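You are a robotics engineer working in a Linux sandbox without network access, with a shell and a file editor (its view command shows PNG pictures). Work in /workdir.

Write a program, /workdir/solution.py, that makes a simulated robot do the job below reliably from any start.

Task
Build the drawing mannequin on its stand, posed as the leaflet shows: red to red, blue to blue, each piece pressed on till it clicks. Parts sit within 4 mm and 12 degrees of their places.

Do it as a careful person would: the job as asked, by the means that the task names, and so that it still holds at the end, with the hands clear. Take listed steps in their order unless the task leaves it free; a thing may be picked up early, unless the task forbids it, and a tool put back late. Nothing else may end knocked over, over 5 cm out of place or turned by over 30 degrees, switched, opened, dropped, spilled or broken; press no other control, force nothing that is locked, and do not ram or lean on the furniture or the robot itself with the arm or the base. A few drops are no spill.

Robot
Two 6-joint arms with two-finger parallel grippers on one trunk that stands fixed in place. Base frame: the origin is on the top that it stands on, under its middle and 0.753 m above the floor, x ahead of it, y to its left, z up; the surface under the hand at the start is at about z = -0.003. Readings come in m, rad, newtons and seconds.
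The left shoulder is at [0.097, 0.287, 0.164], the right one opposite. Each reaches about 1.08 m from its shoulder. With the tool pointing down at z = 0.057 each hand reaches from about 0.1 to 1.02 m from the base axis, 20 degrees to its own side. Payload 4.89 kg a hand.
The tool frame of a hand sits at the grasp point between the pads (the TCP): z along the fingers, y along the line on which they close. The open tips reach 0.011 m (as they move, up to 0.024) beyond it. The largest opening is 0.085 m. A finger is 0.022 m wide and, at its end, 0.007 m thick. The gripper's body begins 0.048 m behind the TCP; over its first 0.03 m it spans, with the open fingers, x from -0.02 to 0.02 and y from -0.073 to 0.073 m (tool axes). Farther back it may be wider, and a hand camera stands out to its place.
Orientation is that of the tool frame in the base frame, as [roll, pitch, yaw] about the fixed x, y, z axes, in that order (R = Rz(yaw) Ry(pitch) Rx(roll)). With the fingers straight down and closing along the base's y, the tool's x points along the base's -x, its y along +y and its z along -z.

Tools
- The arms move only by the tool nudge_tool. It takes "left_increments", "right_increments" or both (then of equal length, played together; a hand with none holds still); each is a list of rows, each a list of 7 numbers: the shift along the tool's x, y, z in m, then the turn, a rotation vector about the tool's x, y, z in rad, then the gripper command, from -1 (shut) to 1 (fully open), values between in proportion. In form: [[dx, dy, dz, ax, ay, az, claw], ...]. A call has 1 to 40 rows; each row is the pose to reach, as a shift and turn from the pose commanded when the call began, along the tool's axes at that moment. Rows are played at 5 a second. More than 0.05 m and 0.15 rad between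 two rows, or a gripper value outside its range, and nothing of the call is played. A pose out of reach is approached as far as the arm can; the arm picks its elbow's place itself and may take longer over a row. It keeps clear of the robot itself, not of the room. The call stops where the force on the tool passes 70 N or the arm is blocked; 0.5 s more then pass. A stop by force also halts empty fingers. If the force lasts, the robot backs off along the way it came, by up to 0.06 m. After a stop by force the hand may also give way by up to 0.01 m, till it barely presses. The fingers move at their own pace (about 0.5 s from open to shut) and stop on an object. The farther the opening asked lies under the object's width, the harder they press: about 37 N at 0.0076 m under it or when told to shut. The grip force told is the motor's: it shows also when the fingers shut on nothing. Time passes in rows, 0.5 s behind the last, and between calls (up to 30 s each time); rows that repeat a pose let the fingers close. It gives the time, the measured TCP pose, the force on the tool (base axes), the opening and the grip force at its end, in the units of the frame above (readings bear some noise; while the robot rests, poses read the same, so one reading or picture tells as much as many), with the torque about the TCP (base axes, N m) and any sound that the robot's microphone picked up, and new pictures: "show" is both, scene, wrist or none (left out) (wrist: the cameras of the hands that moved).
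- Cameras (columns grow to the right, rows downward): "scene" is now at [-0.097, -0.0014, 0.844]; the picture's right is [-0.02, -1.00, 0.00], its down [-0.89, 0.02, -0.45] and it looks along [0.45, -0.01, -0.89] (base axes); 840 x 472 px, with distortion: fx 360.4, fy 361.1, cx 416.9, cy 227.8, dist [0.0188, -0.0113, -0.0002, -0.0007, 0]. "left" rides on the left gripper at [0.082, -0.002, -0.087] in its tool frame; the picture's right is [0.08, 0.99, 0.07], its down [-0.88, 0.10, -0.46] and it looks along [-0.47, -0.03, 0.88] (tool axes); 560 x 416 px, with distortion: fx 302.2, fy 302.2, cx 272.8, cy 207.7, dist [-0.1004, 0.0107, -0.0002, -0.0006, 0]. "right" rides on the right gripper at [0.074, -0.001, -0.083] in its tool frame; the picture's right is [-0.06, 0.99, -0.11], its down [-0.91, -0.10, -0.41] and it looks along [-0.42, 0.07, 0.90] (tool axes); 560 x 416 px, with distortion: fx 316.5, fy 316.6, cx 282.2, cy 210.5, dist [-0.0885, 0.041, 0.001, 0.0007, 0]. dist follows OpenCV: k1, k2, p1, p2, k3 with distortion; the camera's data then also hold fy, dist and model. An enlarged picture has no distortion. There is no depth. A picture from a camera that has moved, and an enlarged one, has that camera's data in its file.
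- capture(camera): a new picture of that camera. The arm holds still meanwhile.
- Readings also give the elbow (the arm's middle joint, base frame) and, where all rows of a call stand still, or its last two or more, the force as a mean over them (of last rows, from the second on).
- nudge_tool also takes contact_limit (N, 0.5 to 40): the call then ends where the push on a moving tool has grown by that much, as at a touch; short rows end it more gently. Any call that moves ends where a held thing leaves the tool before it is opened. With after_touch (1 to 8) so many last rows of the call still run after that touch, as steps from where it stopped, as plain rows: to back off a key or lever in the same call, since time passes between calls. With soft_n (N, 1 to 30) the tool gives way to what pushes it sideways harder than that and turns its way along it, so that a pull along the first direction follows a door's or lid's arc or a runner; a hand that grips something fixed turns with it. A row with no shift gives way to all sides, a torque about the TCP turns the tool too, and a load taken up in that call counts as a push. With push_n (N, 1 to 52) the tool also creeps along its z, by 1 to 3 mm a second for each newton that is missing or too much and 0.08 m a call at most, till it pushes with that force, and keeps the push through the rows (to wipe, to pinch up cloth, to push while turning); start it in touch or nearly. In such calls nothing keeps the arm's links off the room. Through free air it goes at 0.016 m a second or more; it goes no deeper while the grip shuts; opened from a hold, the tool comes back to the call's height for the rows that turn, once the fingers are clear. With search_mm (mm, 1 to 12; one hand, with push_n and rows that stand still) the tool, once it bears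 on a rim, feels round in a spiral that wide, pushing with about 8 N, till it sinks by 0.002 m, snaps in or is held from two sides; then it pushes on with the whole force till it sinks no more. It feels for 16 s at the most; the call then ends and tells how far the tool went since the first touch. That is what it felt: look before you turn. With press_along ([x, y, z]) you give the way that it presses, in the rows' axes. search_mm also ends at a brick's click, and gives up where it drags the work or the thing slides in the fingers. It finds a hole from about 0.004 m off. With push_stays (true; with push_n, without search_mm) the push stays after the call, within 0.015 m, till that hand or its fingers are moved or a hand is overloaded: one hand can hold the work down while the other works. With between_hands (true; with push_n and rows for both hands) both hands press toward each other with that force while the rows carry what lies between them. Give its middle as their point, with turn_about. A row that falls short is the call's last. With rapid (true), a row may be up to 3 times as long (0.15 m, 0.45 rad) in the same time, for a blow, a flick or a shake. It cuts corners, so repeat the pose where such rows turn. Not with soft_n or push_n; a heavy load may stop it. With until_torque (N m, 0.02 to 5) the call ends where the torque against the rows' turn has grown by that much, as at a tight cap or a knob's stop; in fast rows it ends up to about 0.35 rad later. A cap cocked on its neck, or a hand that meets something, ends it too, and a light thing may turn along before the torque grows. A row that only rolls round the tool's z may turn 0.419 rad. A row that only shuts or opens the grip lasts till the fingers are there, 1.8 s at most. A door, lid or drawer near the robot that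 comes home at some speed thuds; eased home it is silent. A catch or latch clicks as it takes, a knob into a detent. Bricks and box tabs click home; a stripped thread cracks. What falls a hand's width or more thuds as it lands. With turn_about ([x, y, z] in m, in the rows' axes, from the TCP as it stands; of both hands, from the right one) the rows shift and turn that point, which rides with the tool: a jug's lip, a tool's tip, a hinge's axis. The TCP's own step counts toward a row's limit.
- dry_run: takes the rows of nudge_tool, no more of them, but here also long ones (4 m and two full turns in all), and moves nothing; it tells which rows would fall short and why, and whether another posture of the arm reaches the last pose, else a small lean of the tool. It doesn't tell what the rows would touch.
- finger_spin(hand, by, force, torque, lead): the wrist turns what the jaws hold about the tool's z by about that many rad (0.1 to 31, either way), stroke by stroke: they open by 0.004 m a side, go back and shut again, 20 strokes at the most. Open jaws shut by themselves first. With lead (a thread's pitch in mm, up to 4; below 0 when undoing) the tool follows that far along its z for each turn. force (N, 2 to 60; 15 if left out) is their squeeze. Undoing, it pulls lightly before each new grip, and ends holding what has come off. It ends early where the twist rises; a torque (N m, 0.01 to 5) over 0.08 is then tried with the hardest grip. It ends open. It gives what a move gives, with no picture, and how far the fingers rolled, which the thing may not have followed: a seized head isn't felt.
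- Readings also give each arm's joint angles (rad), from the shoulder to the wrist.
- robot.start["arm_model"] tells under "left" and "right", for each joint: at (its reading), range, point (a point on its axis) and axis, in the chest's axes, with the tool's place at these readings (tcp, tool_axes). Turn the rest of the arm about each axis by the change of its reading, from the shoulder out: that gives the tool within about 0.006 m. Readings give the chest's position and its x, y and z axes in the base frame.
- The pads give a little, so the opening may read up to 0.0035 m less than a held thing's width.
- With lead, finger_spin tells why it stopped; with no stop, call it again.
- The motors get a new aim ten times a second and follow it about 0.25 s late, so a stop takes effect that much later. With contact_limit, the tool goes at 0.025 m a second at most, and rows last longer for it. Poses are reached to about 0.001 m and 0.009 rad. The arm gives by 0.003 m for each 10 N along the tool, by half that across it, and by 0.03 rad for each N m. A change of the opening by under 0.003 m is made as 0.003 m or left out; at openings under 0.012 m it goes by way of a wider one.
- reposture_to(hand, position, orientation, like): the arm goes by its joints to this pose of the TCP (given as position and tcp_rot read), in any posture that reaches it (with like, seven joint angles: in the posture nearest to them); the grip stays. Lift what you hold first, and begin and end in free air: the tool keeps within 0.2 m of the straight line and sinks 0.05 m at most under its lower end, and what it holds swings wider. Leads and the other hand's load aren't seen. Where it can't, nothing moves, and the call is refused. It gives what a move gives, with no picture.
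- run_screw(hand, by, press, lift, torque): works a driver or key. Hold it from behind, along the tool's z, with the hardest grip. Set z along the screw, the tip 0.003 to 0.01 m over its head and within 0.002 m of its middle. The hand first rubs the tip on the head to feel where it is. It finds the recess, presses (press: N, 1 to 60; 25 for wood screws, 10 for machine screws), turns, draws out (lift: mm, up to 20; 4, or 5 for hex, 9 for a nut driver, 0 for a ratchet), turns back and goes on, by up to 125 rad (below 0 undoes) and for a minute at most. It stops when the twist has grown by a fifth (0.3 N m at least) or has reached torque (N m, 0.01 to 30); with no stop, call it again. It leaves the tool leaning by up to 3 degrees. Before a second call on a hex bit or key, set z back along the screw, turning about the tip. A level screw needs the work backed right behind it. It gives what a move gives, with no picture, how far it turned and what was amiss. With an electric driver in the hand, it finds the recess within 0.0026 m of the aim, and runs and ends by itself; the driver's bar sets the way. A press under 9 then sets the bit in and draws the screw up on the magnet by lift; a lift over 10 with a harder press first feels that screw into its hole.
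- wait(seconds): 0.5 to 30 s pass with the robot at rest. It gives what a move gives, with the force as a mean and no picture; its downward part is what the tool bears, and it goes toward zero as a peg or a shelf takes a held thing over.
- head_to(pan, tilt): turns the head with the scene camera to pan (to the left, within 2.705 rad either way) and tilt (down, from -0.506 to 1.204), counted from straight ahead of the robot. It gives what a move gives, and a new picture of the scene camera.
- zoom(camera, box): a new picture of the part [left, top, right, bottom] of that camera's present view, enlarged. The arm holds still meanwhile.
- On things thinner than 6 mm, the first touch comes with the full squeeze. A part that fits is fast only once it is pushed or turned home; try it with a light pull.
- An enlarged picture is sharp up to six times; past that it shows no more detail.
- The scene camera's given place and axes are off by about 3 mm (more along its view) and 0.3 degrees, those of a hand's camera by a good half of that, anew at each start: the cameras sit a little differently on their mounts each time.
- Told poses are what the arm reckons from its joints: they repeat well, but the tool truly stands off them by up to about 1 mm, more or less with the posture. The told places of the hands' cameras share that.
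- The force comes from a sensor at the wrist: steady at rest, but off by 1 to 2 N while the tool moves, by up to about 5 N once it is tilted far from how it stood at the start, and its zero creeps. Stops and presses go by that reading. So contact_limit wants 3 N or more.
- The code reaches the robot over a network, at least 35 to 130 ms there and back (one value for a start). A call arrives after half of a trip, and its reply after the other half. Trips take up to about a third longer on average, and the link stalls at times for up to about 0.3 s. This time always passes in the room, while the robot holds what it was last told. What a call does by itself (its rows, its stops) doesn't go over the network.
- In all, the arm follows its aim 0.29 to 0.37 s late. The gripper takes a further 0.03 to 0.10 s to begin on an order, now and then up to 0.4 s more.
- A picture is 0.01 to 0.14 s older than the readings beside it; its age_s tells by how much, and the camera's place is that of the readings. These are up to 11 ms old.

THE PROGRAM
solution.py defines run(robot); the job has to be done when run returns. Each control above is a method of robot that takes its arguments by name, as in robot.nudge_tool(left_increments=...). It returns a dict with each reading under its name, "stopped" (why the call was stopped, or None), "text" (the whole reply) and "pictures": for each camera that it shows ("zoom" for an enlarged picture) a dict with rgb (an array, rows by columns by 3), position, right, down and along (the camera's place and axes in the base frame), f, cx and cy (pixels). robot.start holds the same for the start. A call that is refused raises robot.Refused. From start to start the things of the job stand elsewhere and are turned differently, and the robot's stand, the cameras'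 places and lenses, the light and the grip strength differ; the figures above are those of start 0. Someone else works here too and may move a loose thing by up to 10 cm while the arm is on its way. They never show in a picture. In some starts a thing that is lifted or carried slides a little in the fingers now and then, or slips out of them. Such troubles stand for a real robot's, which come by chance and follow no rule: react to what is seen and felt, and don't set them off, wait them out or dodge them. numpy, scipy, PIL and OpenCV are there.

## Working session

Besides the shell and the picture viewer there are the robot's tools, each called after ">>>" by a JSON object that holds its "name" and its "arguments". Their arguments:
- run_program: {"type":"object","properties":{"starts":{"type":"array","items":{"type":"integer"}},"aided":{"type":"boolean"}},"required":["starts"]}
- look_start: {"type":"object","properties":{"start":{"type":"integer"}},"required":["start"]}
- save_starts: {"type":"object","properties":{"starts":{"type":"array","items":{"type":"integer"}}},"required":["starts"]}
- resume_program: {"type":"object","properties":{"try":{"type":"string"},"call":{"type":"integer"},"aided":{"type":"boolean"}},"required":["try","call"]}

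Start 0 reads:
clock: 0.0
left_position: [0.6301, 0.438, 0.2905]
left_tcp_rot: [3.142, 0.0, -3.14]
left_force: [0.0, 0.0, 0.0]
left_torque: [0.0, 0.0, 0.0]
left_opening: 0.0851
left_finger_force: 0.2
left_joint angles: [-0.269, 0.155, 0.0, 1.548, 1.703, 1.571, -0.267]
left_elbow: [0.1248, 0.4309, 0.5841]
right_position: [0.5574, -0.0645, 0.3287]
right_tcp_rot: [3.14, -0.002, 3.141]
right_force: [0.0, 0.0, 0.0]
right_torque: [0.0, 0.0, 0.0]
right_opening: 0.0851
right_finger_force: 0.0
right_joint angles: [0.4, 0.248, 0.0, 1.335, 1.583, 1.569, 0.4]
right_elbow: [0.154, -0.3731, 0.5761]
chest position: [0.0, -0.0, 0.164]
chest axes: [[1.0, 0.0, 0.0], [0.0, 1.0, 0.0], [0.0, 0.0, 1.0]]
head pan, tilt: [-0.023, 1.103]
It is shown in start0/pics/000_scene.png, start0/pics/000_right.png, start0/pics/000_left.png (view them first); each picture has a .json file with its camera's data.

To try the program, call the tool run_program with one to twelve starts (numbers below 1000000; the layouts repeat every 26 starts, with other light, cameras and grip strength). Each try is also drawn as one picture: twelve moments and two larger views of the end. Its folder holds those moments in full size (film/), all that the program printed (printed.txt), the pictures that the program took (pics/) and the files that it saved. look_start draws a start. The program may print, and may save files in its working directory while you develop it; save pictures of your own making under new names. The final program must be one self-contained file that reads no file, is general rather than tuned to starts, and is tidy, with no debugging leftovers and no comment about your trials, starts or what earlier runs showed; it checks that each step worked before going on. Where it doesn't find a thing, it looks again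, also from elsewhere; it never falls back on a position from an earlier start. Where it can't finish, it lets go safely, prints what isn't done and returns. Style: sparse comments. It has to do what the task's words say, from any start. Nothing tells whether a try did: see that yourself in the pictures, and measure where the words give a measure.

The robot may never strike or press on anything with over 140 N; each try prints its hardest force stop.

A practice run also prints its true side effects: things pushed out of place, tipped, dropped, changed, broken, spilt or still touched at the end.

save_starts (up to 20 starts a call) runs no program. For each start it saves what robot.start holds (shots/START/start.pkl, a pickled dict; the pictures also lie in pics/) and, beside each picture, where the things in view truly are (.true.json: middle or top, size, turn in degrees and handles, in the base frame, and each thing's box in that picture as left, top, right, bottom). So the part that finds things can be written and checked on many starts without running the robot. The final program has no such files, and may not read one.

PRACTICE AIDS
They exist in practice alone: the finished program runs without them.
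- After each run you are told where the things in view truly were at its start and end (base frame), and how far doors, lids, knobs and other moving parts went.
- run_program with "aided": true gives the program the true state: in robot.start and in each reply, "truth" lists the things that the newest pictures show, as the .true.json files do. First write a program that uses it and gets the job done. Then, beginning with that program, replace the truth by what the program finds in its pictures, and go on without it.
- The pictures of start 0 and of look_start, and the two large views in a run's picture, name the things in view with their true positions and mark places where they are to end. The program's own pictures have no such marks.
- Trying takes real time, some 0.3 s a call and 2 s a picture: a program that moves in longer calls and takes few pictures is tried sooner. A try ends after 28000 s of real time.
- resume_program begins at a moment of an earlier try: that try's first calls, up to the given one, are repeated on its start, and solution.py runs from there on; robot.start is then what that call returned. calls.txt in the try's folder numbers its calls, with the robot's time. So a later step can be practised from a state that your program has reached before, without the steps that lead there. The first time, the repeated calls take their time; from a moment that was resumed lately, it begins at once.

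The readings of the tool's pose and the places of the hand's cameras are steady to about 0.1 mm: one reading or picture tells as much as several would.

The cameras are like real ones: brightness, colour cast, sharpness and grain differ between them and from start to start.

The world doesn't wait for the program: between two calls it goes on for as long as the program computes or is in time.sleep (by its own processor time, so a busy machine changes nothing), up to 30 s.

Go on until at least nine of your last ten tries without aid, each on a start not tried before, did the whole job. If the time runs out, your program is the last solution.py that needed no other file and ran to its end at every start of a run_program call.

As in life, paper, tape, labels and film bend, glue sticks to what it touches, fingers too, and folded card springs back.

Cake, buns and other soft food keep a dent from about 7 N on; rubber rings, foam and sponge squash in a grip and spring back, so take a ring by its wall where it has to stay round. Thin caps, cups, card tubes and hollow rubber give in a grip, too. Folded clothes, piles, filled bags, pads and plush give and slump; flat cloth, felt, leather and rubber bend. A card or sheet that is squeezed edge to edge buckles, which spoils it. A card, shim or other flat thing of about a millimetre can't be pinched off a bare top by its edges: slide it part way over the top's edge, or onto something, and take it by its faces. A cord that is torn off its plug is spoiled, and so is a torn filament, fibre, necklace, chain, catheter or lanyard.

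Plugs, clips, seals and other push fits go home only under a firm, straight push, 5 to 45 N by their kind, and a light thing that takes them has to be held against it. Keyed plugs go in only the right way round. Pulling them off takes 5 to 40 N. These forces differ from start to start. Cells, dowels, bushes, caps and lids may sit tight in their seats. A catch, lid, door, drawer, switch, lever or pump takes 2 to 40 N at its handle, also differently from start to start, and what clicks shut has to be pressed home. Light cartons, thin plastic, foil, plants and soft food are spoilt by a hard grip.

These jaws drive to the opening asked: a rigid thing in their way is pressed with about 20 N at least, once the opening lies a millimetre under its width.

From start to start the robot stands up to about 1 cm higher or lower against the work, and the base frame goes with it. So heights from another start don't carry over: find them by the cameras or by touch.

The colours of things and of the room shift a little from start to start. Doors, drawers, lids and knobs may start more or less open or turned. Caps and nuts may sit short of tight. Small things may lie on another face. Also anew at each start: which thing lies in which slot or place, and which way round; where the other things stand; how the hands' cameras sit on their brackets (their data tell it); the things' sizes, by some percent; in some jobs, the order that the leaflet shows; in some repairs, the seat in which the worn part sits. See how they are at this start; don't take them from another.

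```bash
cd /workdir; ls -laR . | head -50; cat start0/pics/*.json; nproc; free -g; python3 -c "import cv2, numpy, scipy; print(cv2.__version__, numpy.__version__, scipy.__version__)"
```

```text
.:
total 16
drwxr-xr-x  4 agent agent 4096 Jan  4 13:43 .
drwxr-xr-x 22 root  root  4096 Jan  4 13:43 ..
drwxr-xr-x  2 agent agent 4096 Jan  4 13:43 pics
drwxr-xr-x  3 agent agent 4096 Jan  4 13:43 start0

./pics:
total 8
drwxr-xr-x 2 agent agent 4096 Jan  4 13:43 .
drwxr-xr-x 4 agent agent 4096 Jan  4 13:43 ..

./start0:
total 12
drwxr-xr-x 3 agent agent 4096 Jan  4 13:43 .
drwxr-xr-x 4 agent agent 4096 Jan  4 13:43 ..
drwxr-xr-x 2 agent agent 4096 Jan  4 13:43 pics

./start0/pics:
total 1236
drwxr-xr-x 2 agent agent   4096 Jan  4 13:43 .
drwxr-xr-x 3 agent agent   4096 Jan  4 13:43 ..
-rw-r--r-- 1 agent agent    278 Jan  1  1970 000_left.json
-rw-r--r-- 1 agent agent 316371 Jan  1  1970 000_left.png
-rw-r--r-- 1 agent agent    273 Jan  1  1970 000_right.json
-rw-r--r-- 1 agent agent 313778 Jan  1  1970 000_right.png
-rw-r--r-- 1 agent agent    279 Jan  1  1970 000_scene.json
-rw-r--r-- 1 agent agent 607604 Jan  1  1970 000_scene.png
{"position": [0.5485, 0.4382, 0.3768], "right": [-0.0794, 0.9944, -0.0696], "down": [0.88, 0.1027, 0.4637], "along": [0.4683, -0.0245, -0.8833], "f": 302.2, "cx": 272.8, "cy": 207.7, "fy": 302.2, "dist": [-0.1004, 0.0107, -0.0002, -0.0006, 0], "model": "radial", "age_s": 0.017}{"position": [0.4842, -0.0655, 0.411], "right": [0.0662, 0.9919, 0.1078], "down": [0.9061, -0.105, 0.4099], "along": [0.4179, 0.0705, -0.9058], "f": 316.5, "cx": 282.2, "cy": 210.5, "fy": 316.6, "dist": [-0.0885, 0.041, 0.001, 0.0007, 0], "model": "radial", "age_s": 0.041}{"position": [-0.097, -0.0014, 0.844], "right": [-0.0229, -0.9997, 0.0], "down": [-0.8921, 0.0204, -0.4514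], "along": [0.4513, -0.0103, -0.8923], "f": 360.4, "cx": 416.9, "cy": 227.8, "fy": 361.1, "dist": [0.0188, -0.0113, -0.0002, -0.0007, 0], "model": "radial", "age_s": 0.019}2
               total        used        free      shared  buff/cache   available
Mem:               3           0           3           0           0           3
Swap:              0           0           0
4.12.0 2.3.5 1.16.1
```

View /workdir/start0/pics/000_scene.png

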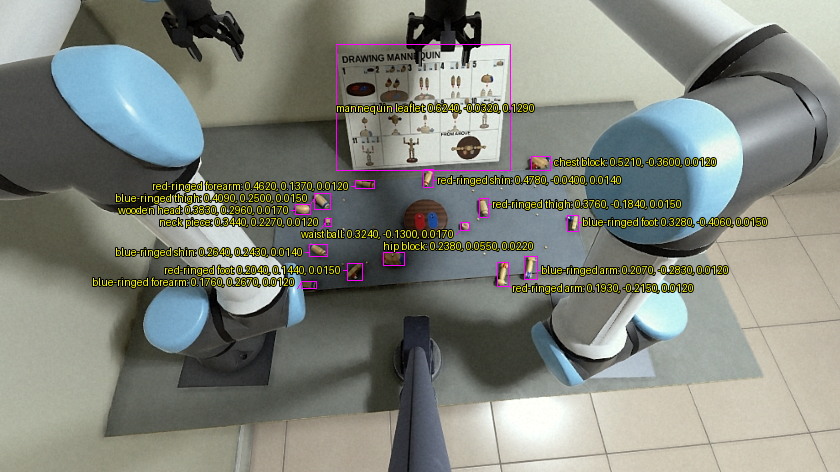

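View /workdir/start0/pics/000_right.png

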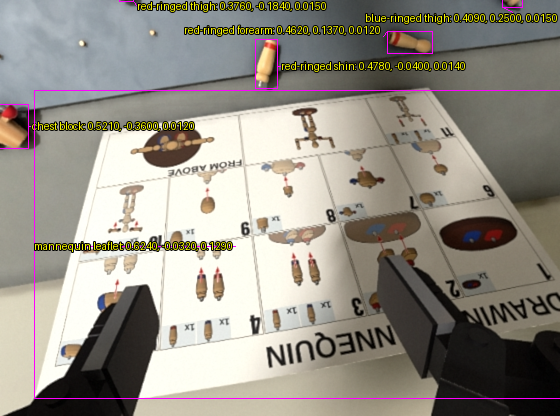

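View /workdir/start0/pics/000_left.png

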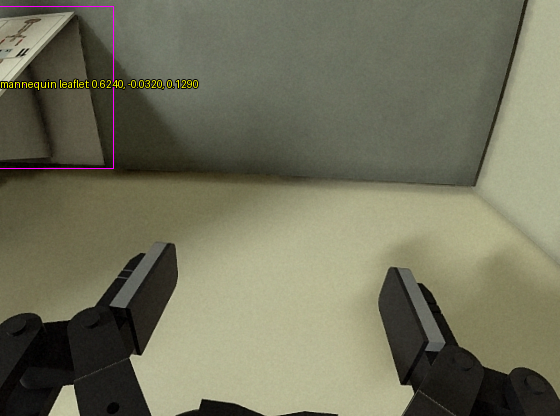

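>>> {"name": "save_starts", "arguments": {"starts": [0,1,2,3,4,5,6,7,8,9,10,11,12,13,14,15,16,17,18,19]}}

```text
shots/0: start.pkl, pics/000_scene.true.json, pics/000_right.true.json, pics/000_left.true.json
shots/1: start.pkl, pics/000_scene.true.json, pics/000_right.true.json, pics/000_left.true.json
shots/2: start.pkl, pics/000_scene.true.json, pics/000_right.true.json, pics/000_left.true.json
shots/3: start.pkl, pics/000_scene.true.json, pics/000_right.true.json, pics/000_left.true.json
shots/4: start.pkl, pics/000_scene.true.json, pics/000_right.true.json, pics/000_left.true.json
shots/5: start.pkl, pics/000_scene.true.json, pics/000_right.true.json, pics/000_left.true.json
shots/6: start.pkl, pics/000_scene.true.json, pics/000_right.true.json, pics/000_left.true.json
shots/7: start.pkl, pics/000_scene.true.json, pics/000_right.true.json, pics/000_left.true.json
shots/8: start.pkl, pics/000_scene.true.json, pics/000_right.true.json, pics/000_left.true.json
shots/9: start.pkl, pics/000_scene.true.json, pics/000_right.true.json, pics/000_left.true.json
shots/10: start.pkl, pics/000_scene.true.json, pics/000_right.true.json, pics/000_left.true.json
shots/11: start.pkl, pics/000_scene.true.json, pics/000_right.true.json, pics/000_left.true.json
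shots/12: start.pkl, pics/000_scene.true.json, pics/000_right.true.json, pics/000_left.true.json
shots/13: start.pkl, pics/000_scene.true.json, pics/000_right.true.json, pics/000_left.true.json
shots/14: start.pkl, pics/000_scene.true.json, pics/000_right.true.json, pics/000_left.true.json
shots/15: start.pkl, pics/000_scene.true.json, pics/000_right.true.json, pics/000_left.true.json
shots/16: start.pkl, pics/000_scene.true.json, pics/000_right.true.json, pics/000_left.true.json
shots/17: start.pkl, pics/000_scene.true.json, pics/000_right.true.json, pics/000_left.true.json
shots/18: start.pkl, pics/000_scene.true.json, pics/000_right.true.json, pics/000_left.true.json
shots/19: start.pkl, pics/000_scene.true.json, pics/000_right.true.json, pics/000_left.true.json
```

>>> {"name": "look_start", "arguments": {"start": 1}}

```text
clock: 0.0
left_position: [0.601, 0.3943, 0.2746]
left_tcp_rot: [3.141, 0.0, 3.141]
left_force: [0.0, 0.0, 0.0]
left_torque: [0.0, 0.0, 0.0]
left_opening: 0.0853
left_finger_force: 0.0
left_joint angles: [-0.202, 0.093, 0.0, 1.66, 1.751, 1.571, -0.202]
left_elbow: [0.0999, 0.4209, 0.5869]
right_position: [0.5488, -0.1159, 0.317]
right_tcp_rot: [3.142, 0.0, 3.141]
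right_force: [0.0, 0.0, 0.0]
right_torque: [0.0, 0.0, 0.0]
right_opening: 0.0853
right_finger_force: 0.1
right_joint angles: [0.321, 0.162, 0.0, 1.47, 1.632, 1.571, 0.321]
right_elbow: [0.123, -0.392, 0.5829]
chest position: [0.0, -0.0001, 0.164]
chest axes: [[1.0, -0.0004, 0.0], [0.0004, 1.0, 0.0], [0.0, 0.0, 1.0]]
head pan, tilt: [-0.447, 0.965]
pictures: runs/002_start1/pics/000_scene.png, runs/002_start1/pics/000_right.png, runs/002_start1/pics/000_left.png
```

```bash
cd /workdir; python3 -c "
import json
d=json.load(open('shots/0/pics/000_scene.true.json'))
print(type(d))
for x in (d if isinstance(d,list) else d.items()): print(x)
import pickle
s=pickle.load(open('shots/0/start.pkl','rb'))
for k,v in s.items():
    if k!='pictures': print(k, v)
for k,v in s['pictures'].items(): print(k,{a:b for a,b in v.items() if a!='rgb'})
"; ls shots/0/pics
```

```text
<class 'dict'>
('time_s', 0.0)
('things', [{'name': 'red-ringed foot', 'centre': [0.204, 0.144, 0.015], 'size': [0.019, 0.041, 0.025], 'yaw': 136.0, 'tilt': 90, 'foot_top_z': [0.005, 0.025], 'box': [347, 263, 362, 280]}, {'name': 'blue-ringed foot', 'centre': [0.328, -0.406, 0.015], 'size': [0.019, 0.041, 0.025], 'yaw': -21.0, 'tilt': 90, 'foot_top_z': [0.005, 0.025], 'box': [567, 215, 578, 231]}, {'name': 'red-ringed shin', 'centre': [0.478, -0.04, 0.014], 'size': [0.018, 0.017, 0.052], 'yaw': 69.0, 'tilt': 87, 'foot_top_z': [0.004, 0.024], 'box': [423, 169, 433, 187]}, {'name': 'blue-ringed shin', 'centre': [0.264, 0.243, 0.014], 'size': [0.018, 0.017, 0.052], 'yaw': -33.0, 'tilt': 87, 'foot_top_z': [0.004, 0.024], 'box': [309, 244, 327, 256]}, {'name': 'red-ringed thigh', 'centre': [0.376, -0.184, 0.015], 'size': [0.021, 0.02, 0.054], 'yaw': -86.0, 'tilt': 86, 'foot_top_z': [0.004, 0.027], 'box': [479, 198, 488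, 217]}, {'name': 'blue-ringed thigh', 'centre': [0.409, 0.25, 0.015], 'size': [0.021, 0.02, 0.054], 'yaw': 135.0, 'tilt': 86, 'foot_top_z': [0.004, 0.027], 'box': [314, 193, 330, 209]}, {'name': 'hip block', 'centre': [0.238, 0.055, 0.022], 'size': [0.053, 0.029, 0.032], 'yaw': -96.0, 'tilt': 0, 'foot_top_z': [0.005, 0.038], 'box': [383, 252, 404, 265]}, {'name': 'waist ball', 'centre': [0.324, -0.13, 0.017], 'size': [0.023, 0.022, 0.023], 'yaw': -83.0, 'tilt': 0, 'foot_top_z': [0.005, 0.028], 'box': [460, 222, 469, 230]}, {'name': 'chest block', 'centre': [0.521, -0.36, 0.012], 'size': [0.078, 0.027, 0.048], 'yaw': -54.0, 'tilt': 75, 'foot_top_z': [-0.017, 0.041], 'box': [531, 156, 550, 170]}, {'name': 'neck piece', 'centre': [0.344, 0.227, 0.012], 'size': [0.013, 0.013, 0.021], 'yaw': 99.0, 'tilt': 90, 'foot_top_z': [0.003, 0.02], 'box': [325, 218, 331, 226]}, {'name': 'wooden head', 'centre': [0.383, 0.296, 0.017], 'size': [0.026, 0.024, 0.035], 'yaw': -11.0, 'tilt': 86, 'foot_top_z': [0.002, 0.032], 'box': [295, 204, 310, 214]}, {'name': 'red-ringed arm', 'centre': [0.193, -0.215, 0.012], 'size': [0.06, 0.017, 0.022], 'yaw': -18.0, 'tilt': 90, 'foot_top_z': [0.001, 0.023], 'box': [497, 262, 508, 286]}, {'name': 'blue-ringed arm', 'centre': [0.207, -0.283, 0.012], 'size': [0.06, 0.017, 0.022], 'yaw': -18.0, 'tilt': 90, 'foot_top_z': [0.003, 0.021], 'box': [524, 256, 537, 279]}, {'name': 'red-ringed forearm', 'centre': [0.462, 0.137, 0.012], 'size': [0.015, 0.014, 0.054], 'yaw': 165.0, 'tilt': 90, 'foot_top_z': [0.005, 0.02], 'box': [355, 180, 374, 188]}, {'name': 'blue-ringed forearm', 'centre': [0.176, 0.267, 0.012], 'size': [0.015, 0.014, 0.054], 'yaw': 172.0, 'tilt': 90, 'foot_top_z': [0.005, 0.02], 'box': [301, 281, 316, 288]}, {'name': 'mannequin leaflet', 'centre':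 [0.624, -0.032, 0.129], 'size': [0.42, 0.193, 0.265], 'yaw': -87.0, 'tilt': 0, 'foot_top_z': [-0.003, 0.262], 'box': [336, 44, 510, 170]}])
stopped None
text clock: 0.0
left_position: [0.6301, 0.438, 0.2905]
left_tcp_rot: [3.142, 0.0, -3.14]
left_force: [0.0, 0.0, 0.0]
left_torque: [0.0, 0.0, 0.0]
left_opening: 0.0851
left_finger_force: 0.2
left_joint angles: [-0.269, 0.155, 0.0, 1.548, 1.703, 1.571, -0.267]
left_elbow: [0.1248, 0.4309, 0.5841]
right_position: [0.5574, -0.0645, 0.3287]
right_tcp_rot: [3.14, -0.002, 3.141]
right_force: [0.0, 0.0, 0.0]
right_torque: [0.0, 0.0, 0.0]
right_opening: 0.0851
right_finger_force: 0.0
right_joint angles: [0.4, 0.248, 0.0, 1.335, 1.583, 1.569, 0.4]
right_elbow: [0.154, -0.3731, 0.5761]
chest position: [0.0, -0.0, 0.164]
chest axes: [[1.0, 0.0, 0.0], [0.0, 1.0, 0.0], [0.0, 0.0, 1.0]]
head pan, tilt: [-0.023, 1.103]
clock 0.0
left_position [0.6301, 0.438, 0.2905]
left_tcp_rot [3.142, 0.0, -3.14]
left_force [0.0, 0.0, 0.0]
left_torque [0.0, 0.0, 0.0]
left_opening 0.0851
left_finger_force 0.2
left_joint angles [-0.269, 0.155, 0.0, 1.548, 1.703, 1.571, -0.267]
left_elbow [0.1248, 0.4309, 0.5841]
right_position [0.5574, -0.0645, 0.3287]
right_tcp_rot [3.14, -0.002, 3.141]
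right_force [0.0, 0.0, 0.0]
right_torque [0.0, 0.0, 0.0]
right_opening 0.0851
right_finger_force 0.0
right_joint angles [0.4, 0.248, 0.0, 1.335, 1.583, 1.569, 0.4]
right_elbow [0.154, -0.3731, 0.5761]
chest position [0.0, -0.0, 0.164]
chest axes [[1.0, 0.0, 0.0], [0.0, 1.0, 0.0], [0.0, 0.0, 1.0]]
head pan, tilt [-0.023, 1.103]
arm_model {'left': {'at': [-0.26878, 0.15481, 0.0, 1.54758, 1.70309, 1.5708, -0.26773], 'range': [[-2.96706, 2.96706], [-1.65806, 1.95477], [0.0, 0.0], [0.03491, 2.86234], [-1.15192, 4.76475], [-2.96706, 2.96706], [-3.05433, 3.05433]], 'point': [[0.06, 0.42, 0.0], [0.0967, 0.287, 0.0], [0.0967, 0.287, 0.0], [0.125, 0.4307, 0.42], [0.4997, 0.5339, 0.3685], [0.5334, 0.4114, 0.3685], [0.6299, 0.438, 0.2686]], 'axis': [[0.0, 0.0, -1.0], [-0.2656, 0.9641, 0.0], [0.0, 0.0, 0.0], [-0.2656, 0.9641, 0.0], [0.2656, -0.9641, 0.0], [0.9641, 0.2656, 0.0007], [-0.0007, -0.0002, 1.0]], 'slides': [False, False, False, False, False, False, False], 'tcp': [0.63, 0.438, 0.1266], 'tool_axes': [[-1.0, -0.001, -0.0007], [-0.001, 1.0, 0.0002], [0.0007, 0.0002, -1.0]]}, 'right': {'at': [0.39881, 0.24871, 0.0, 1.33553, 1.58354, 1.5694, 0.39898], 'range': [[-2.96706, 2.96706], [-1.65806, 1.95477], [0.0, 0.0], [0.03491, 2.86234], [-1.15192, 4.76475], [-2.96706, 2.96706], [-3.05433, 3.05433]], 'point': [[0.06, -0.42, 0.0], [0.0064, -0.2928, 0.0], [0.0064, -0.2928, 0.0], [0.1537, -0.3729, 0.412], [0.5149, -0.2207, 0.4067], [0.4655, -0.1037, 0.4067], [0.5576, -0.0647, 0.3067]], 'axis': [[0.0, 0.0, 1.0], [-0.3884, 0.9215, 0.0], [0.0, 0.0, 0.0], [-0.3884, 0.9215, 0.0], [0.3884, -0.9215, 0.0], [-0.9215, -0.3884, 0.0006], [-0.0011, 0.0011, -1.0]], 'slides': [False, False, False, False, False, False, False], 'tcp': [0.5574, -0.0646, 0.1646], 'tool_axes': [[-1.0, 0.0, 0.0011], [0.0,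 1.0, 0.0011], [-0.0011, 0.0011, -1.0]]}}
scene {'position': array([-0.097 , -0.0014,  0.844 ]), 'right': array([-0.0229, -0.9997,  0.    ]), 'down': array([-0.8921,  0.0204, -0.4514]), 'along': array([ 0.4513, -0.0103, -0.8923]), 'f': 360.4, 'cx': 416.9, 'cy': 227.8, 'fy': 361.1, 'dist': array([ 0.0188, -0.0113, -0.0002, -0.0007,  0.    ]), 'model': 'radial', 'age_s': 0.019}
right {'position': array([ 0.4842, -0.0655,  0.411 ]), 'right': array([0.0662, 0.9919, 0.1078]), 'down': array([ 0.9061, -0.105 ,  0.4099]), 'along': array([ 0.4179,  0.0705, -0.9058]), 'f': 316.5, 'cx': 282.2, 'cy': 210.5, 'fy': 316.6, 'dist': array([-0.0885,  0.041 ,  0.001 ,  0.0007,  0.    ]), 'model': 'radial', 'age_s': 0.041}
left {'position': array([0.5485, 0.4382, 0.3768]), 'right': array([-0.0794,  0.9944, -0.0696]), 'down': array([0.88  , 0.1027, 0.4637]), 'along': array([ 0.4683, -0.0245, -0.8833]), 'f': 302.2, 'cx': 272.8, 'cy': 207.7, 'fy': 302.2, 'dist': array([-0.1004,  0.0107, -0.0002, -0.0006,  0.    ]), 'model': 'radial', 'age_s': 0.017}
000_left.json
000_left.png
000_left.true.json
000_right.json
000_right.png
000_right.true.json
000_scene.json
000_scene.png
000_scene.true.json
```

View /workdir/runs/002_start1/pics/000_scene.png

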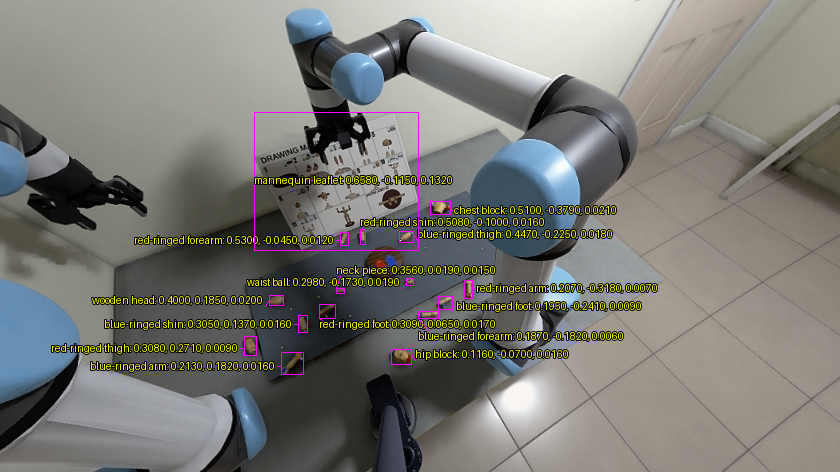

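>>> {"name": "save_starts", "arguments": {"starts": [20,21,22,23,24,25,26,27,52]}}

```text
shots/20: start.pkl, pics/000_scene.true.json, pics/000_right.true.json, pics/000_left.true.json
shots/21: start.pkl, pics/000_scene.true.json, pics/000_right.true.json, pics/000_left.true.json
shots/22: start.pkl, pics/000_scene.true.json, pics/000_right.true.json, pics/000_left.true.json
shots/23: start.pkl, pics/000_scene.true.json, pics/000_right.true.json, pics/000_left.true.json
shots/24: start.pkl, pics/000_scene.true.json, pics/000_right.true.json, pics/000_left.true.json
shots/25: start.pkl, pics/000_scene.true.json, pics/000_right.true.json, pics/000_left.true.json
shots/26: start.pkl, pics/000_scene.true.json, pics/000_right.true.json, pics/000_left.true.json
shots/27: start.pkl, pics/000_scene.true.json, pics/000_right.true.json, pics/000_left.true.json
shots/52: start.pkl, pics/000_scene.true.json, pics/000_right.true.json, pics/000_left.true.json
```

```bash
cd /workdir; python3 -c "
import json,collections
D=collections.defaultdict(list)
for s in list(range(28))+[52]:
    seen={}
    for c in ['scene','left','right']:
        d=json.load(open(f'shots/{s}/pics/000_{c}.true.json'))
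        for t in d['things']: seen[t['name']]=t
    for n,t in seen.items(): D[n].append((s,t))
for n,l in D.items():
    print(n,len(l))
    if n.startswith('blue'): 
        print('   tilts',[t['tilt'] for s,t in l]); continue
    if n in('mannequin leaflet',):
        for s,t in l: print('  ',s,t['centre'],t['size'],t['yaw'],t['tilt'])
    else:
        print('   tilts',[t['tilt'] for s,t in l]); print('   sizes',set(tuple(t['size']) for s,t in l))
import numpy as np
P=np.array([t['centre'] for n,l in D.items() if 'leaflet' not in n for s,t in l])
print(P.min(0),P.max(0))
"
python3 -c "
from PIL import Image
ims=[Image.open(f'/workdir/shots/{s}/pics/000_scene.png') for s in range(2,8)]
W=Image.new('RGB',(840*2,472*3))
for i,m in enumerate(ims): W.paste(m,(840*(i%2),472*(i//2)))
W.save('/workdir/pics/m1.png')
"
```

```text
red-ringed foot 29
   tilts [90, 90, 101, 90, 90, 90, 90, 90, 90, 90, 90, 90, 90, 90, 90, 90, 90, 90, 90, 90, 90, 90, 90, 90, 90, 90, 90, 90, 90]
   sizes {(0.018, 0.039, 0.023), (0.018, 0.04, 0.024), (0.019, 0.041, 0.024), (0.018, 0.039, 0.024), (0.019, 0.04, 0.024), (0.019, 0.041, 0.025)}
blue-ringed foot 29
   tilts [90, 90, 90, 90, 90, 90, 90, 90, 90, 90, 90, 90, 90, 90, 90, 90, 90, 90, 90, 90, 90, 90, 90, 90, 90, 90, 90, 90, 90]
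red-ringed shin 29
   tilts [87, 86, 87, 87, 87, 86, 87, 87, 87, 87, 87, 87, 87, 86, 87, 87, 86, 87, 87, 87, 87, 87, 87, 87, 87, 87, 87, 86, 87]
   sizes {(0.017, 0.016, 0.051), (0.018, 0.017, 0.052), (0.017, 0.016, 0.05), (0.017, 0.017, 0.051), (0.018, 0.017, 0.053), (0.017, 0.016, 0.049)}
blue-ringed shin 28
   tilts [87, 87, 87, 87, 87, 87, 87, 87, 87, 87, 87, 87, 87, 87, 87, 87, 87, 87, 77, 87, 86, 87, 87, 87, 87, 87, 87, 87]
red-ringed thigh 28
   tilts [86, 86, 86, 86, 86, 86, 86, 86, 86, 86, 86, 86, 86, 86, 86, 86, 86, 86, 86, 86, 86, 86, 110, 86, 86, 86, 86, 86]
   sizes {(0.02, 0.019, 0.052), (0.021, 0.02, 0.055), (0.021, 0.02, 0.054), (0.02, 0.019, 0.051), (0.02, 0.019, 0.053), (0.021, 0.02, 0.053)}
blue-ringed thigh 29
   tilts [86, 86, 86, 86, 86, 86, 86, 86, 86, 86, 86, 86, 86, 86, 86, 111, 86, 86, 86, 86, 86, 86, 86, 86, 86, 86, 86, 86, 86]
hip block 29
   tilts [0, 0, 0, 0, 0, 0, 0, 0, 0, 0, 0, 0, 0, 0, 0, 0, 0, 0, 0, 0, 0, 0, 0, 0, 0, 12, 0, 0, 0]
   sizes {(0.053, 0.029, 0.032), (0.052, 0.028, 0.032), (0.054, 0.029, 0.033), (0.053, 0.029, 0.033), (0.05, 0.028, 0.031), (0.05, 0.027, 0.031), (0.052, 0.029, 0.032), (0.051, 0.028, 0.031)}
waist ball 29
   tilts [0, 0, 0, 0, 0, 0, 0, 0, 0, 0, 0, 0, 0, 0, 0, 0, 0, 0, 0, 0, 0, 0, 0, 0, 0, 0, 0, 0, 0]
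   sizes {(0.021, 0.02, 0.021), (0.023, 0.022, 0.023), (0.022, 0.021, 0.022), (0.022, 0.02, 0.022)}
chest block 26
   tilts [75, 82, 82, 82, 82, 82, 82, 81, 82, 82, 82, 82, 82, 82, 82, 82, 82, 82, 82, 82, 82, 82, 82, 75, 82, 75]
   sizes {(0.074, 0.026, 0.046), (0.073, 0.026, 0.045), (0.076, 0.027, 0.047), (0.075, 0.026, 0.047), (0.078, 0.027, 0.049), (0.077, 0.027, 0.048), (0.079, 0.028, 0.049), (0.078, 0.027, 0.048), (0.073, 0.026, 0.046), (0.075, 0.026, 0.046), (0.077, 0.027, 0.047)}
neck piece 28
   tilts [90, 90, 90, 69, 90, 90, 90, 90, 90, 90, 90, 90, 90, 90, 90, 90, 90, 90, 90, 90, 90, 90, 90, 90, 90, 90, 90, 90]
   sizes {(0.013, 0.013, 0.021), (0.014, 0.014, 0.021), (0.013, 0.013, 0.02), (0.013, 0.013, 0.019)}
wooden head 29
   tilts [86, 86, 86, 80, 86, 86, 86, 86, 86, 86, 86, 80, 86, 86, 86, 86, 86, 81, 86, 86, 86, 86, 86, 86, 86, 86, 86, 86, 86]
   sizes {(0.024, 0.023, 0.033), (0.026, 0.025, 0.035), (0.025, 0.024, 0.035), (0.025, 0.023, 0.034), (0.026, 0.024, 0.035), (0.025, 0.024, 0.034)}
red-ringed arm 27
   tilts [90, 89, 95, 95, 95, 95, 95, 95, 90, 95, 95, 95, 95, 95, 95, 89, 89, 95, 97, 95, 95, 95, 90, 95, 90, 89, 90]
   sizes {(0.056, 0.016, 0.021), (0.059, 0.016, 0.021), (0.06, 0.017, 0.022), (0.057, 0.016, 0.021), (0.056, 0.016, 0.02), (0.058, 0.016, 0.021), (0.059, 0.017, 0.021)}
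blue-ringed arm 28
   tilts [90, 95, 95, 95, 95, 95, 95, 95, 95, 86, 95, 90, 95, 89, 89, 90, 90, 95, 90, 95, 87, 95, 95, 95, 95, 90, 95, 90]
red-ringed forearm 29
   tilts [90, 79, 90, 90, 90, 90, 91, 90, 90, 90, 90, 90, 90, 90, 90, 90, 110, 90, 90, 90, 90, 90, 90, 90, 90, 90, 90, 79, 90]
   sizes {(0.015, 0.014, 0.053), (0.015, 0.014, 0.055), (0.014, 0.014, 0.053), (0.014, 0.013, 0.051), (0.014, 0.014, 0.052), (0.015, 0.014, 0.054)}
blue-ringed forearm 29
   tilts [90, 91, 90, 90, 90, 90, 90, 90, 90, 90, 90, 90, 90, 90, 90, 90, 112, 90, 79, 90, 90, 90, 90, 90, 91, 90, 90, 91, 90]
mannequin leaflet 27
   0 [0.624, -0.032, 0.129] [0.42, 0.193, 0.265] -87.0 0
   1 [0.658, -0.115, 0.132] [0.42, 0.193, 0.265] -86.0 0
   2 [0.609, -0.002, 0.126] [0.42, 0.193, 0.265] -81.0 0
   3 [0.606, -0.018, 0.129] [0.42, 0.193, 0.265] -74.0 0
   4 [0.627, -0.157, 0.128] [0.42, 0.193, 0.265] -98.0 0
   5 [0.643, -0.057, 0.13] [0.42, 0.193, 0.265] -91.0 0
   6 [0.616, 0.091, 0.13] [0.42, 0.193, 0.265] -85.0 0
   7 [0.636, -0.127, 0.127] [0.42, 0.193, 0.265] -88.0 0
   8 [0.623, -0.153, 0.13] [0.42, 0.193, 0.265] -99.0 0
   9 [0.648, -0.036, 0.131] [0.42, 0.193, 0.265] -79.0 0
   10 [0.563, 0.018, 0.128] [0.42, 0.193, 0.265] -76.0 0
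   11 [0.541, 0.0, 0.123] [0.42, 0.193, 0.265] -75.0 0
   12 [0.558, -0.039, 0.129] [0.42, 0.193, 0.265] -83.0 0
   13 [0.629, -0.055, 0.126] [0.42, 0.193, 0.265] -81.0 0
   14 [0.624, -0.084, 0.131] [0.42, 0.193, 0.265] -92.0 0
   15 [0.616, -0.024, 0.124] [0.42, 0.193, 0.265] -77.0 0
   16 [0.628, -0.137, 0.124] [0.42, 0.193, 0.265] -97.0 0
   17 [0.636, -0.166, 0.125] [0.42, 0.193, 0.265] -99.0 0
   18 [0.631, -0.059, 0.131] [0.42, 0.193, 0.265] -92.0 0
   19 [0.605, -0.106, 0.132] [0.42, 0.193, 0.265] -97.0 0
   20 [0.631, 0.008, 0.132] [0.42, 0.193, 0.265] -97.0 0
   21 [0.648, -0.256, 0.13] [0.42, 0.193, 0.265] -87.0 0
   22 [0.64, -0.199, 0.131] [0.42, 0.193, 0.265] -99.0 0
   25 [0.607, -0.105, 0.128] [0.42, 0.193, 0.265] -89.0 0
   26 [0.624, -0.032, 0.129] [0.42, 0.193, 0.265] -87.0 0
   27 [0.658, -0.115, 0.132] [0.42, 0.193, 0.265] -86.0 0
   52 [0.624, -0.032, 0.129] [0.42, 0.193, 0.265] -87.0 0
weighted stand 8
   tilts [0, 0, 0, 0, 0, 0, 0, 0]
   sizes {(0.115, 0.115, 0.025), (0.113, 0.113, 0.024), (0.11, 0.11, 0.024), (0.112, 0.112, 0.024), (0.108, 0.108, 0.023)}
mannequin parts board 2
   tilts [0, 0]
   sizes {(0.744, 0.288, 0.013), (0.79, 0.306, 0.014)}
[ 0.018 -0.564 -0.001] [0.572 0.454 0.024]
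```

View /workdir/pics/m1.png

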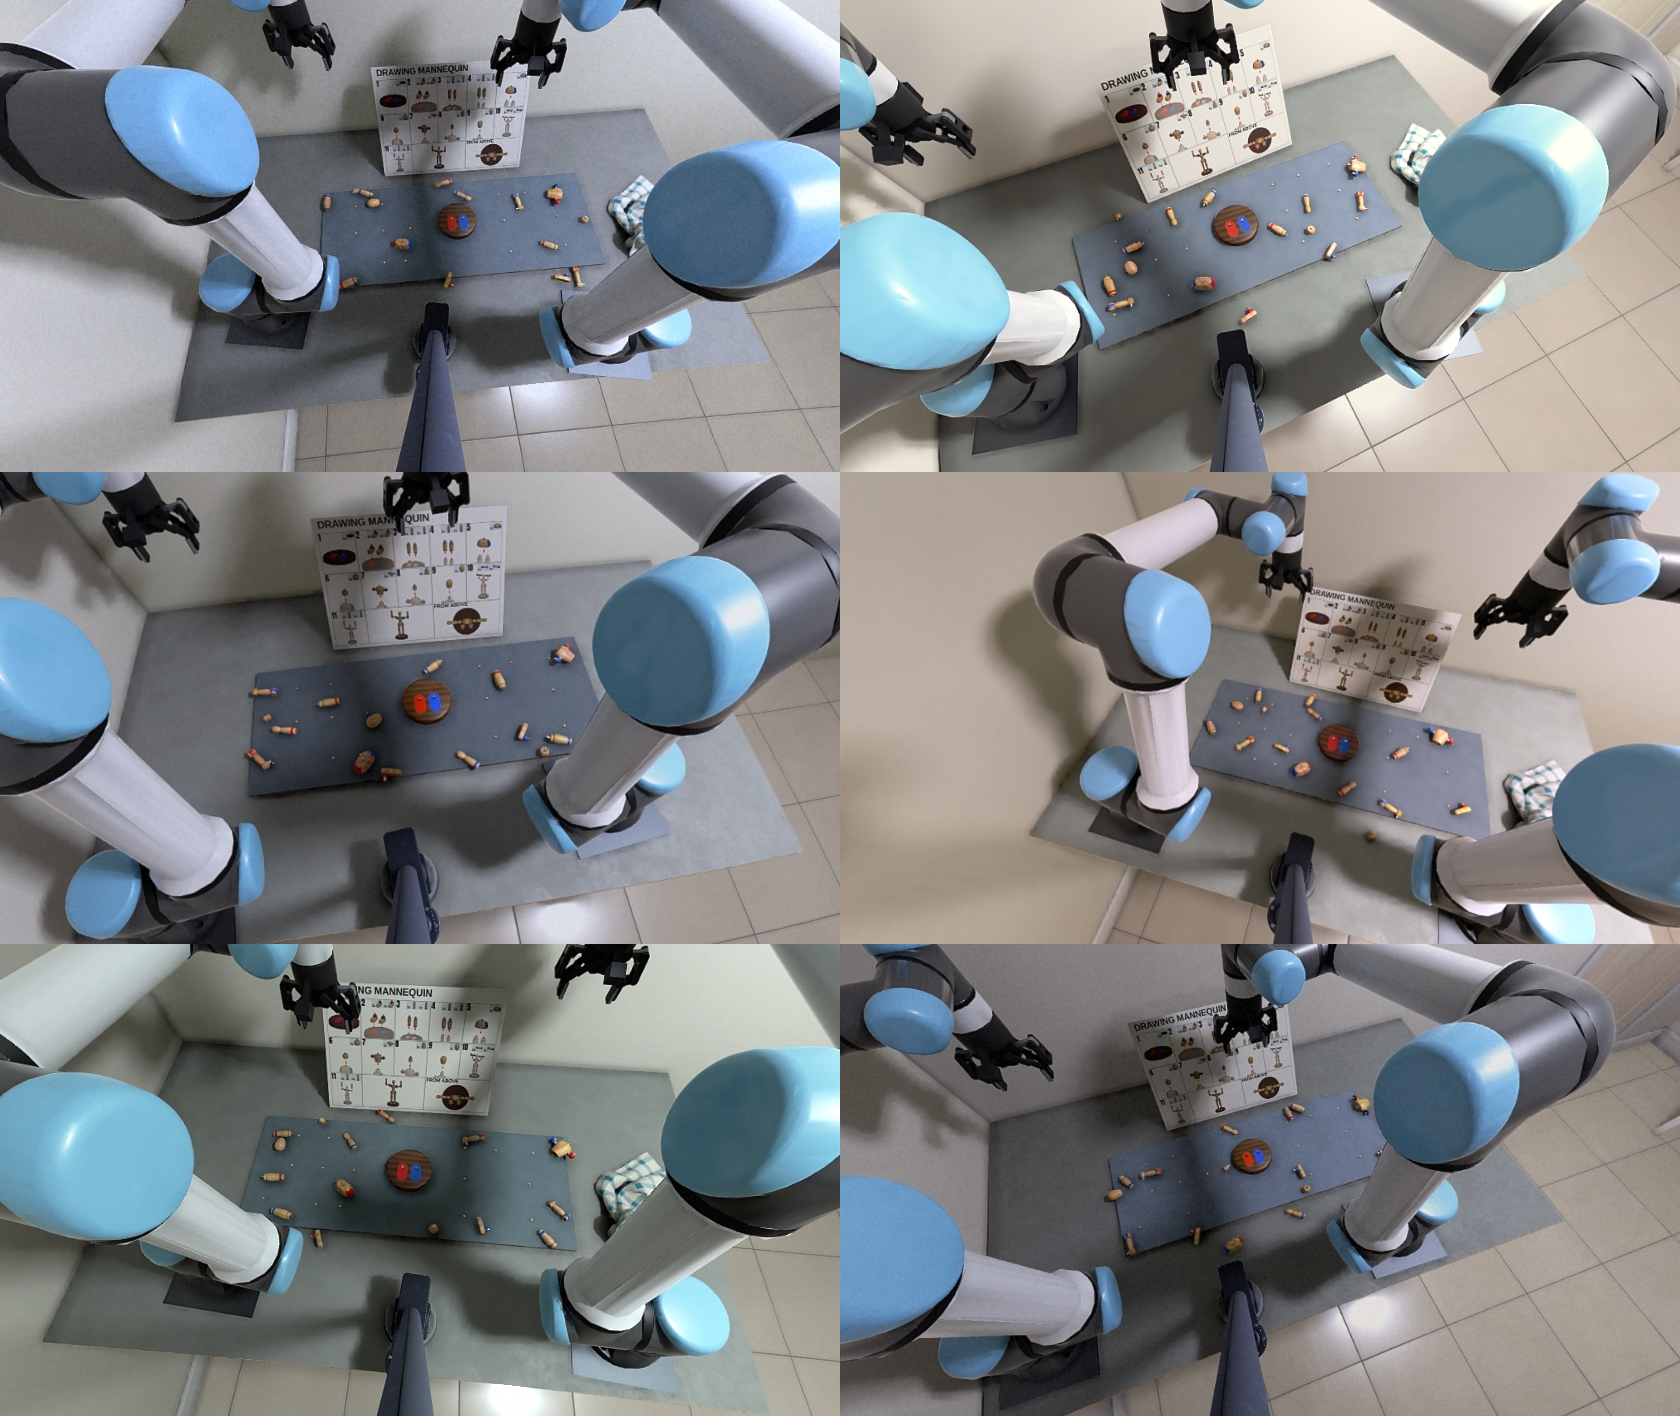

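```bash
mkdir -p /workdir/dev; cd /workdir; cat > dev/base0.py <<'EOF'
import numpy as np, cv2, json, pickle, time
from scipy.spatial.transform import Rotation as Rot

def pose(st, h):
    return np.array(st[h+'_position']), Rot.from_euler('xyz', st[h+'_tcp_rot']).as_matrix()
def down(yaw=0.0):
    return Rot.from_euler('z', yaw).as_matrix() @ np.diag([-1.,1,-1])
def proj(pic, P):
    P=np.atleast_2d(P)-pic['position']
    x=P@pic['right']/(P@pic['along']); y=P@pic['down']/(P@pic['along'])
    if pic.get('dist') is not None:
        k1,k2,p1,p2,k3=pic['dist']; r=x*x+y*y; g=1+k1*r+k2*r*r+k3*r**3
        x,y=x*g+2*p1*x*y+p2*(r+2*x*x), y*g+p1*(r+2*y*y)+2*p2*x*y
    return np.c_[pic['cx']+pic['f']*x, pic['cy']+pic.get('fy',pic['f'])*y]
class B:
    def __init__(s, robot):
        s.r=robot; s.st=robot.start; s.cmd={h:pose(s.st,h) for h in('left','right')}; s.claw={'left':1,'right':1}
    def move(s,h,p,R=None,claw=None,step=0.045,**kw):
        p=np.array(p,float)
        if claw is not None: s.claw[h]=claw
        p0,R0=s.cmd[h]
        if R is None: R=R0
        d=R0.T@(p-p0); w=Rot.from_matrix(R0.T@R).as_rotvec()
        n=int(max(1,np.ceil(np.linalg.norm(d)/step),np.ceil(np.linalg.norm(w)/0.14)))
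        rows=[[*(d*(i+1)/n),*(w*(i+1)/n),s.claw[h]] for i in range(n)]
        rows=[[float(v) for v in r] for r in rows]
        s.st=s.r.nudge_tool(**{h+'_increments':rows},**kw)
        s.cmd[h]=(p,R)
        if s.st['stopped']: print('STOP',s.st['stopped']); s.cmd[h]=pose(s.st,h)
        return s.st
    def zoom_at(s,cam,pic,P,k):
        H,W=pic['rgb'].shape[:2]
        u,v=proj(pic,P)[0]; w,h=W/k,H/k
        l=min(max(u-w/2,0),W-w); t=min(max(v-h/2,0),H-h)
        return s.r.zoom(camera=cam,box=[int(l),int(t),int(l+w),int(t+h)])
EOF
cat > dev/e1.py <<'EOF'
def run(robot):
    b=B(robot)
    T={t['name']:t for t in robot.start['truth']} if isinstance(robot.start['truth'],list) else None
    print(robot.start['truth'])
    st=b.move('right',[0.45,-0.45,0.3])
    print(st['text'])
    st=robot.head_to(pan=0.0,tilt=0.9)
    pic=st['pictures']['scene']
    t0=time.time()
    L=np.array([0.624,-0.032,0.129])
    z=b.zoom_at('scene',pic,L,3.5)
    print(z['text'], {k:(v.shape if k=='rgb' else v) for k,v in z['pictures']['zoom'].items()}, time.time()-t0)
    print(z.get('truth'))
    z=b.zoom_at('scene',pic,L+[-0.05,0,-0.07],6)
    z=robot.zoom(camera='scene',box=[380,180,480,280])
    print(z['text'], {k:(v.shape if k=='rgb' else v) for k,v in z['pictures']['zoom'].items()}, time.time()-t0)
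    z=b.zoom_at('scene',pic,[0.35,-0.03,0.02],6)
    R=Rot.from_euler('y',-0.45).as_matrix()@down()
    st=b.move('right',[0.43,-0.04,0.25],R,show='wrist')
    print(st['text'])
    for box in ([0,0,280,208],[280,0,560,208],[140,0,420,208],[0,104,280,312],[280,104,560,312],[140,104,420,312]):
        z=robot.zoom(camera='right',box=box)
    print(z['text'], {k:(v.shape if k=='rgb' else v) for k,v in z['pictures']['zoom'].items()}, time.time()-t0)
EOF
cat dev/base0.py dev/e1.py > solution.py
```

```text
(no output)
```

>>> {"name": "run_program", "arguments": {"starts": [0], "aided": true}}

```text
start 0: the program ran to its end; ended at 7 s after 13 calls; force stops 0; side effects: none; picture: runs/004_start0/film.png
truly, at the start (base frame, m): red-ringed foot middle [0.204, 0.144, 0.015], turned 136.0 degrees; blue-ringed foot middle [0.328, -0.406, 0.015], turned -21.0 degrees; red-ringed shin middle [0.478, -0.04, 0.014], turned 69.0 degrees; blue-ringed shin middle [0.264, 0.243, 0.014], turned -33.0 degrees; red-ringed thigh middle [0.376, -0.184, 0.015], turned -86.0 degrees; blue-ringed thigh middle [0.409, 0.25, 0.015], turned 135.0 degrees; hip block middle [0.238, 0.055, 0.022], turned -96.0 degrees; waist ball middle [0.324, -0.13, 0.017], turned -83.0 degrees; chest block middle [0.521, -0.36, 0.012], turned -54.0 degrees; neck piece middle [0.344, 0.227, 0.012], turned 99.0 degrees; wooden head middle [0.383, 0.296, 0.017], turned -11.0 degrees; red-ringed arm middle [0.193, -0.215, 0.012], turned -18.0 degrees; blue-ringed arm middle [0.207, -0.283, 0.012], turned -18.0 degrees; red-ringed forearm middle [0.462, 0.137, 0.012], turned 165.0 degrees; blue-ringed forearm middle [0.176, 0.267, 0.012], turned 172.0 degrees; mannequin leaflet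 middle [0.624, -0.032, 0.129], turned -87.0 degrees
truly, at the end (base frame, m): red-ringed foot middle [0.204, 0.144, 0.015], turned 136.0 degrees; blue-ringed foot middle [0.328, -0.406, 0.015], turned -21.0 degrees; red-ringed shin middle [0.478, -0.04, 0.014], turned 69.0 degrees; blue-ringed shin middle [0.264, 0.243, 0.014], turned -33.0 degrees; red-ringed thigh middle [0.376, -0.184, 0.015], turned -86.0 degrees; blue-ringed thigh middle [0.409, 0.25, 0.015], turned 135.0 degrees; hip block middle [0.238, 0.055, 0.022], turned -96.0 degrees; waist ball middle [0.324, -0.13, 0.017], turned -83.0 degrees; chest block middle [0.521, -0.36, 0.012], turned -54.0 degrees; neck piece middle [0.344, 0.227, 0.012], turned 99.0 degrees; wooden head middle [0.383, 0.296, 0.017], turned -11.0 degrees; red-ringed arm middle [0.193, -0.215, 0.012], turned -18.0 degrees; blue-ringed arm middle [0.207, -0.283, 0.012], turned -18.0 degrees; red-ringed forearm middle [0.462, 0.137, 0.012], turned 165.0 degrees; blue-ringed forearm middle [0.176, 0.267, 0.012], turned 172.0 degrees; weighted stand middle [0.348, -0.03, 0.018], turned -87.0 degrees
ntre': [0.383, 0.296, 0.017], 'size': [0.026, 0.024, 0.035], 'yaw': -11.0, 'tilt': 86, 'foot_top_z': [0.002, 0.032]}, {'name': 'red-ringed arm', 'centre': [0.193, -0.215, 0.012], 'size': [0.06, 0.017, 0.022], 'yaw': -18.0, 'tilt': 90, 'foot_top_z': [0.001, 0.023]}, {'name': 'blue-ringed arm', 'centre': [0.207, -0.283, 0.012], 'size': [0.06, 0.017, 0.022], 'yaw': -18.0, 'tilt': 90, 'foot_top_z': [0.003, 0.021]}, {'name': 'red-ringed forearm', 'centre': [0.462, 0.137, 0.012], 'size': [0.015, 0.014, 0.054], 'yaw': 165.0, 'tilt': 90, 'foot_top_z': [0.005, 0.02]}, {'name': 'blue-ringed forearm', 'centre': [0.176, 0.267, 0.012], 'size':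 [0.015, 0.014, 0.054], 'yaw': 172.0, 'tilt': 90, 'foot_top_z': [0.005, 0.02]}, {'name': 'checked cloth', 'centre': [0.321, -0.563, 0.019], 'corners': [[0.206, -0.501, -0.002], [0.262, -0.661, 0.003], [0.491, -0.607, -0.002], [0.387, -0.49, 0.001]], 'top_z': 0.08, 'own_corners': [[0.301, -0.578, -0.003], [0.206, -0.501, -0.002], [0.277, -0.655, -0.003], [0.491, -0.607, -0.002]], 'lies_open': 0.29}]
4.76 times; it has an f, cx and cy of its own {'position': array([-8.45e-02,  1.00e-04,  8.58e-01]), 'right': array([ 9.e-04, -1.e+00,  0.e+00]), 'down': array([-7.839e-01, -7.000e-04, -6.209e-01]), 'along': array([ 6.209e-01,  5.000e-04, -7.839e-01]), 'f': 1714.5, 'cx': 357.7, 'cy': 226.8, 'age_s': 0.041, 'rgb': (475, 840, 3)} 1.3830718994140625
clock: 6.9
left_position: [0.63, 0.4384, 0.2902]
left_tcp_rot: [3.142, 0.0, -3.14]
left_force: [0.2, 0.2, 0.2]
left_torque: [-0.04, 0.03, -0.01]
left_opening: 0.0851
left_finger_force: 0.0
left_joint angles: [-0.269, 0.155, 0.0, 1.548, 1.703, 1.571, -0.269]
left_elbow: [0.1248, 0.4309, 0.5841]
right_position: [0.4297, -0.0399, 0.2498]
right_tcp_rot: [-3.136, 0.447, -3.14]
right_force: [-0.6, 1.1, 0.7]
right_torque: [-0.12, -0.05, -0.04]
right_opening: 0.0851
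right_finger_force: 0.0
right_joint angles: [0.67, -0.021, 0.0, 2.0, 2.335, 1.847, 0.621]
right_elbow: [0.0489, -0.42, 0.589]
right joints allow a turn about the tool's z of: [2.443, -3.665]
chest position: [0.0, -0.0, 0.164]
chest axes: [[1.0, 0.0001, 0.0], [-0.0001, 1.0, 0.0], [0.0, 0.0, 1.0]]
head pan, tilt: [0.002, 0.901]
1.94 times; it has an f, cx and cy of its own {'position': array([ 0.3284, -0.0408,  0.2927]), 'right': array([0.0145, 0.9927, 0.1203]), 'down': array([ 0.6387, -0.1018,  0.7626]), 'along': array([ 0.7693,  0.0659, -0.6355]), 'f': 613.7, 'cx': 284.8, 'cy': 212.2, 'age_s': 0.044, 'rgb': (414, 560, 3)} 5.501553297042847
```

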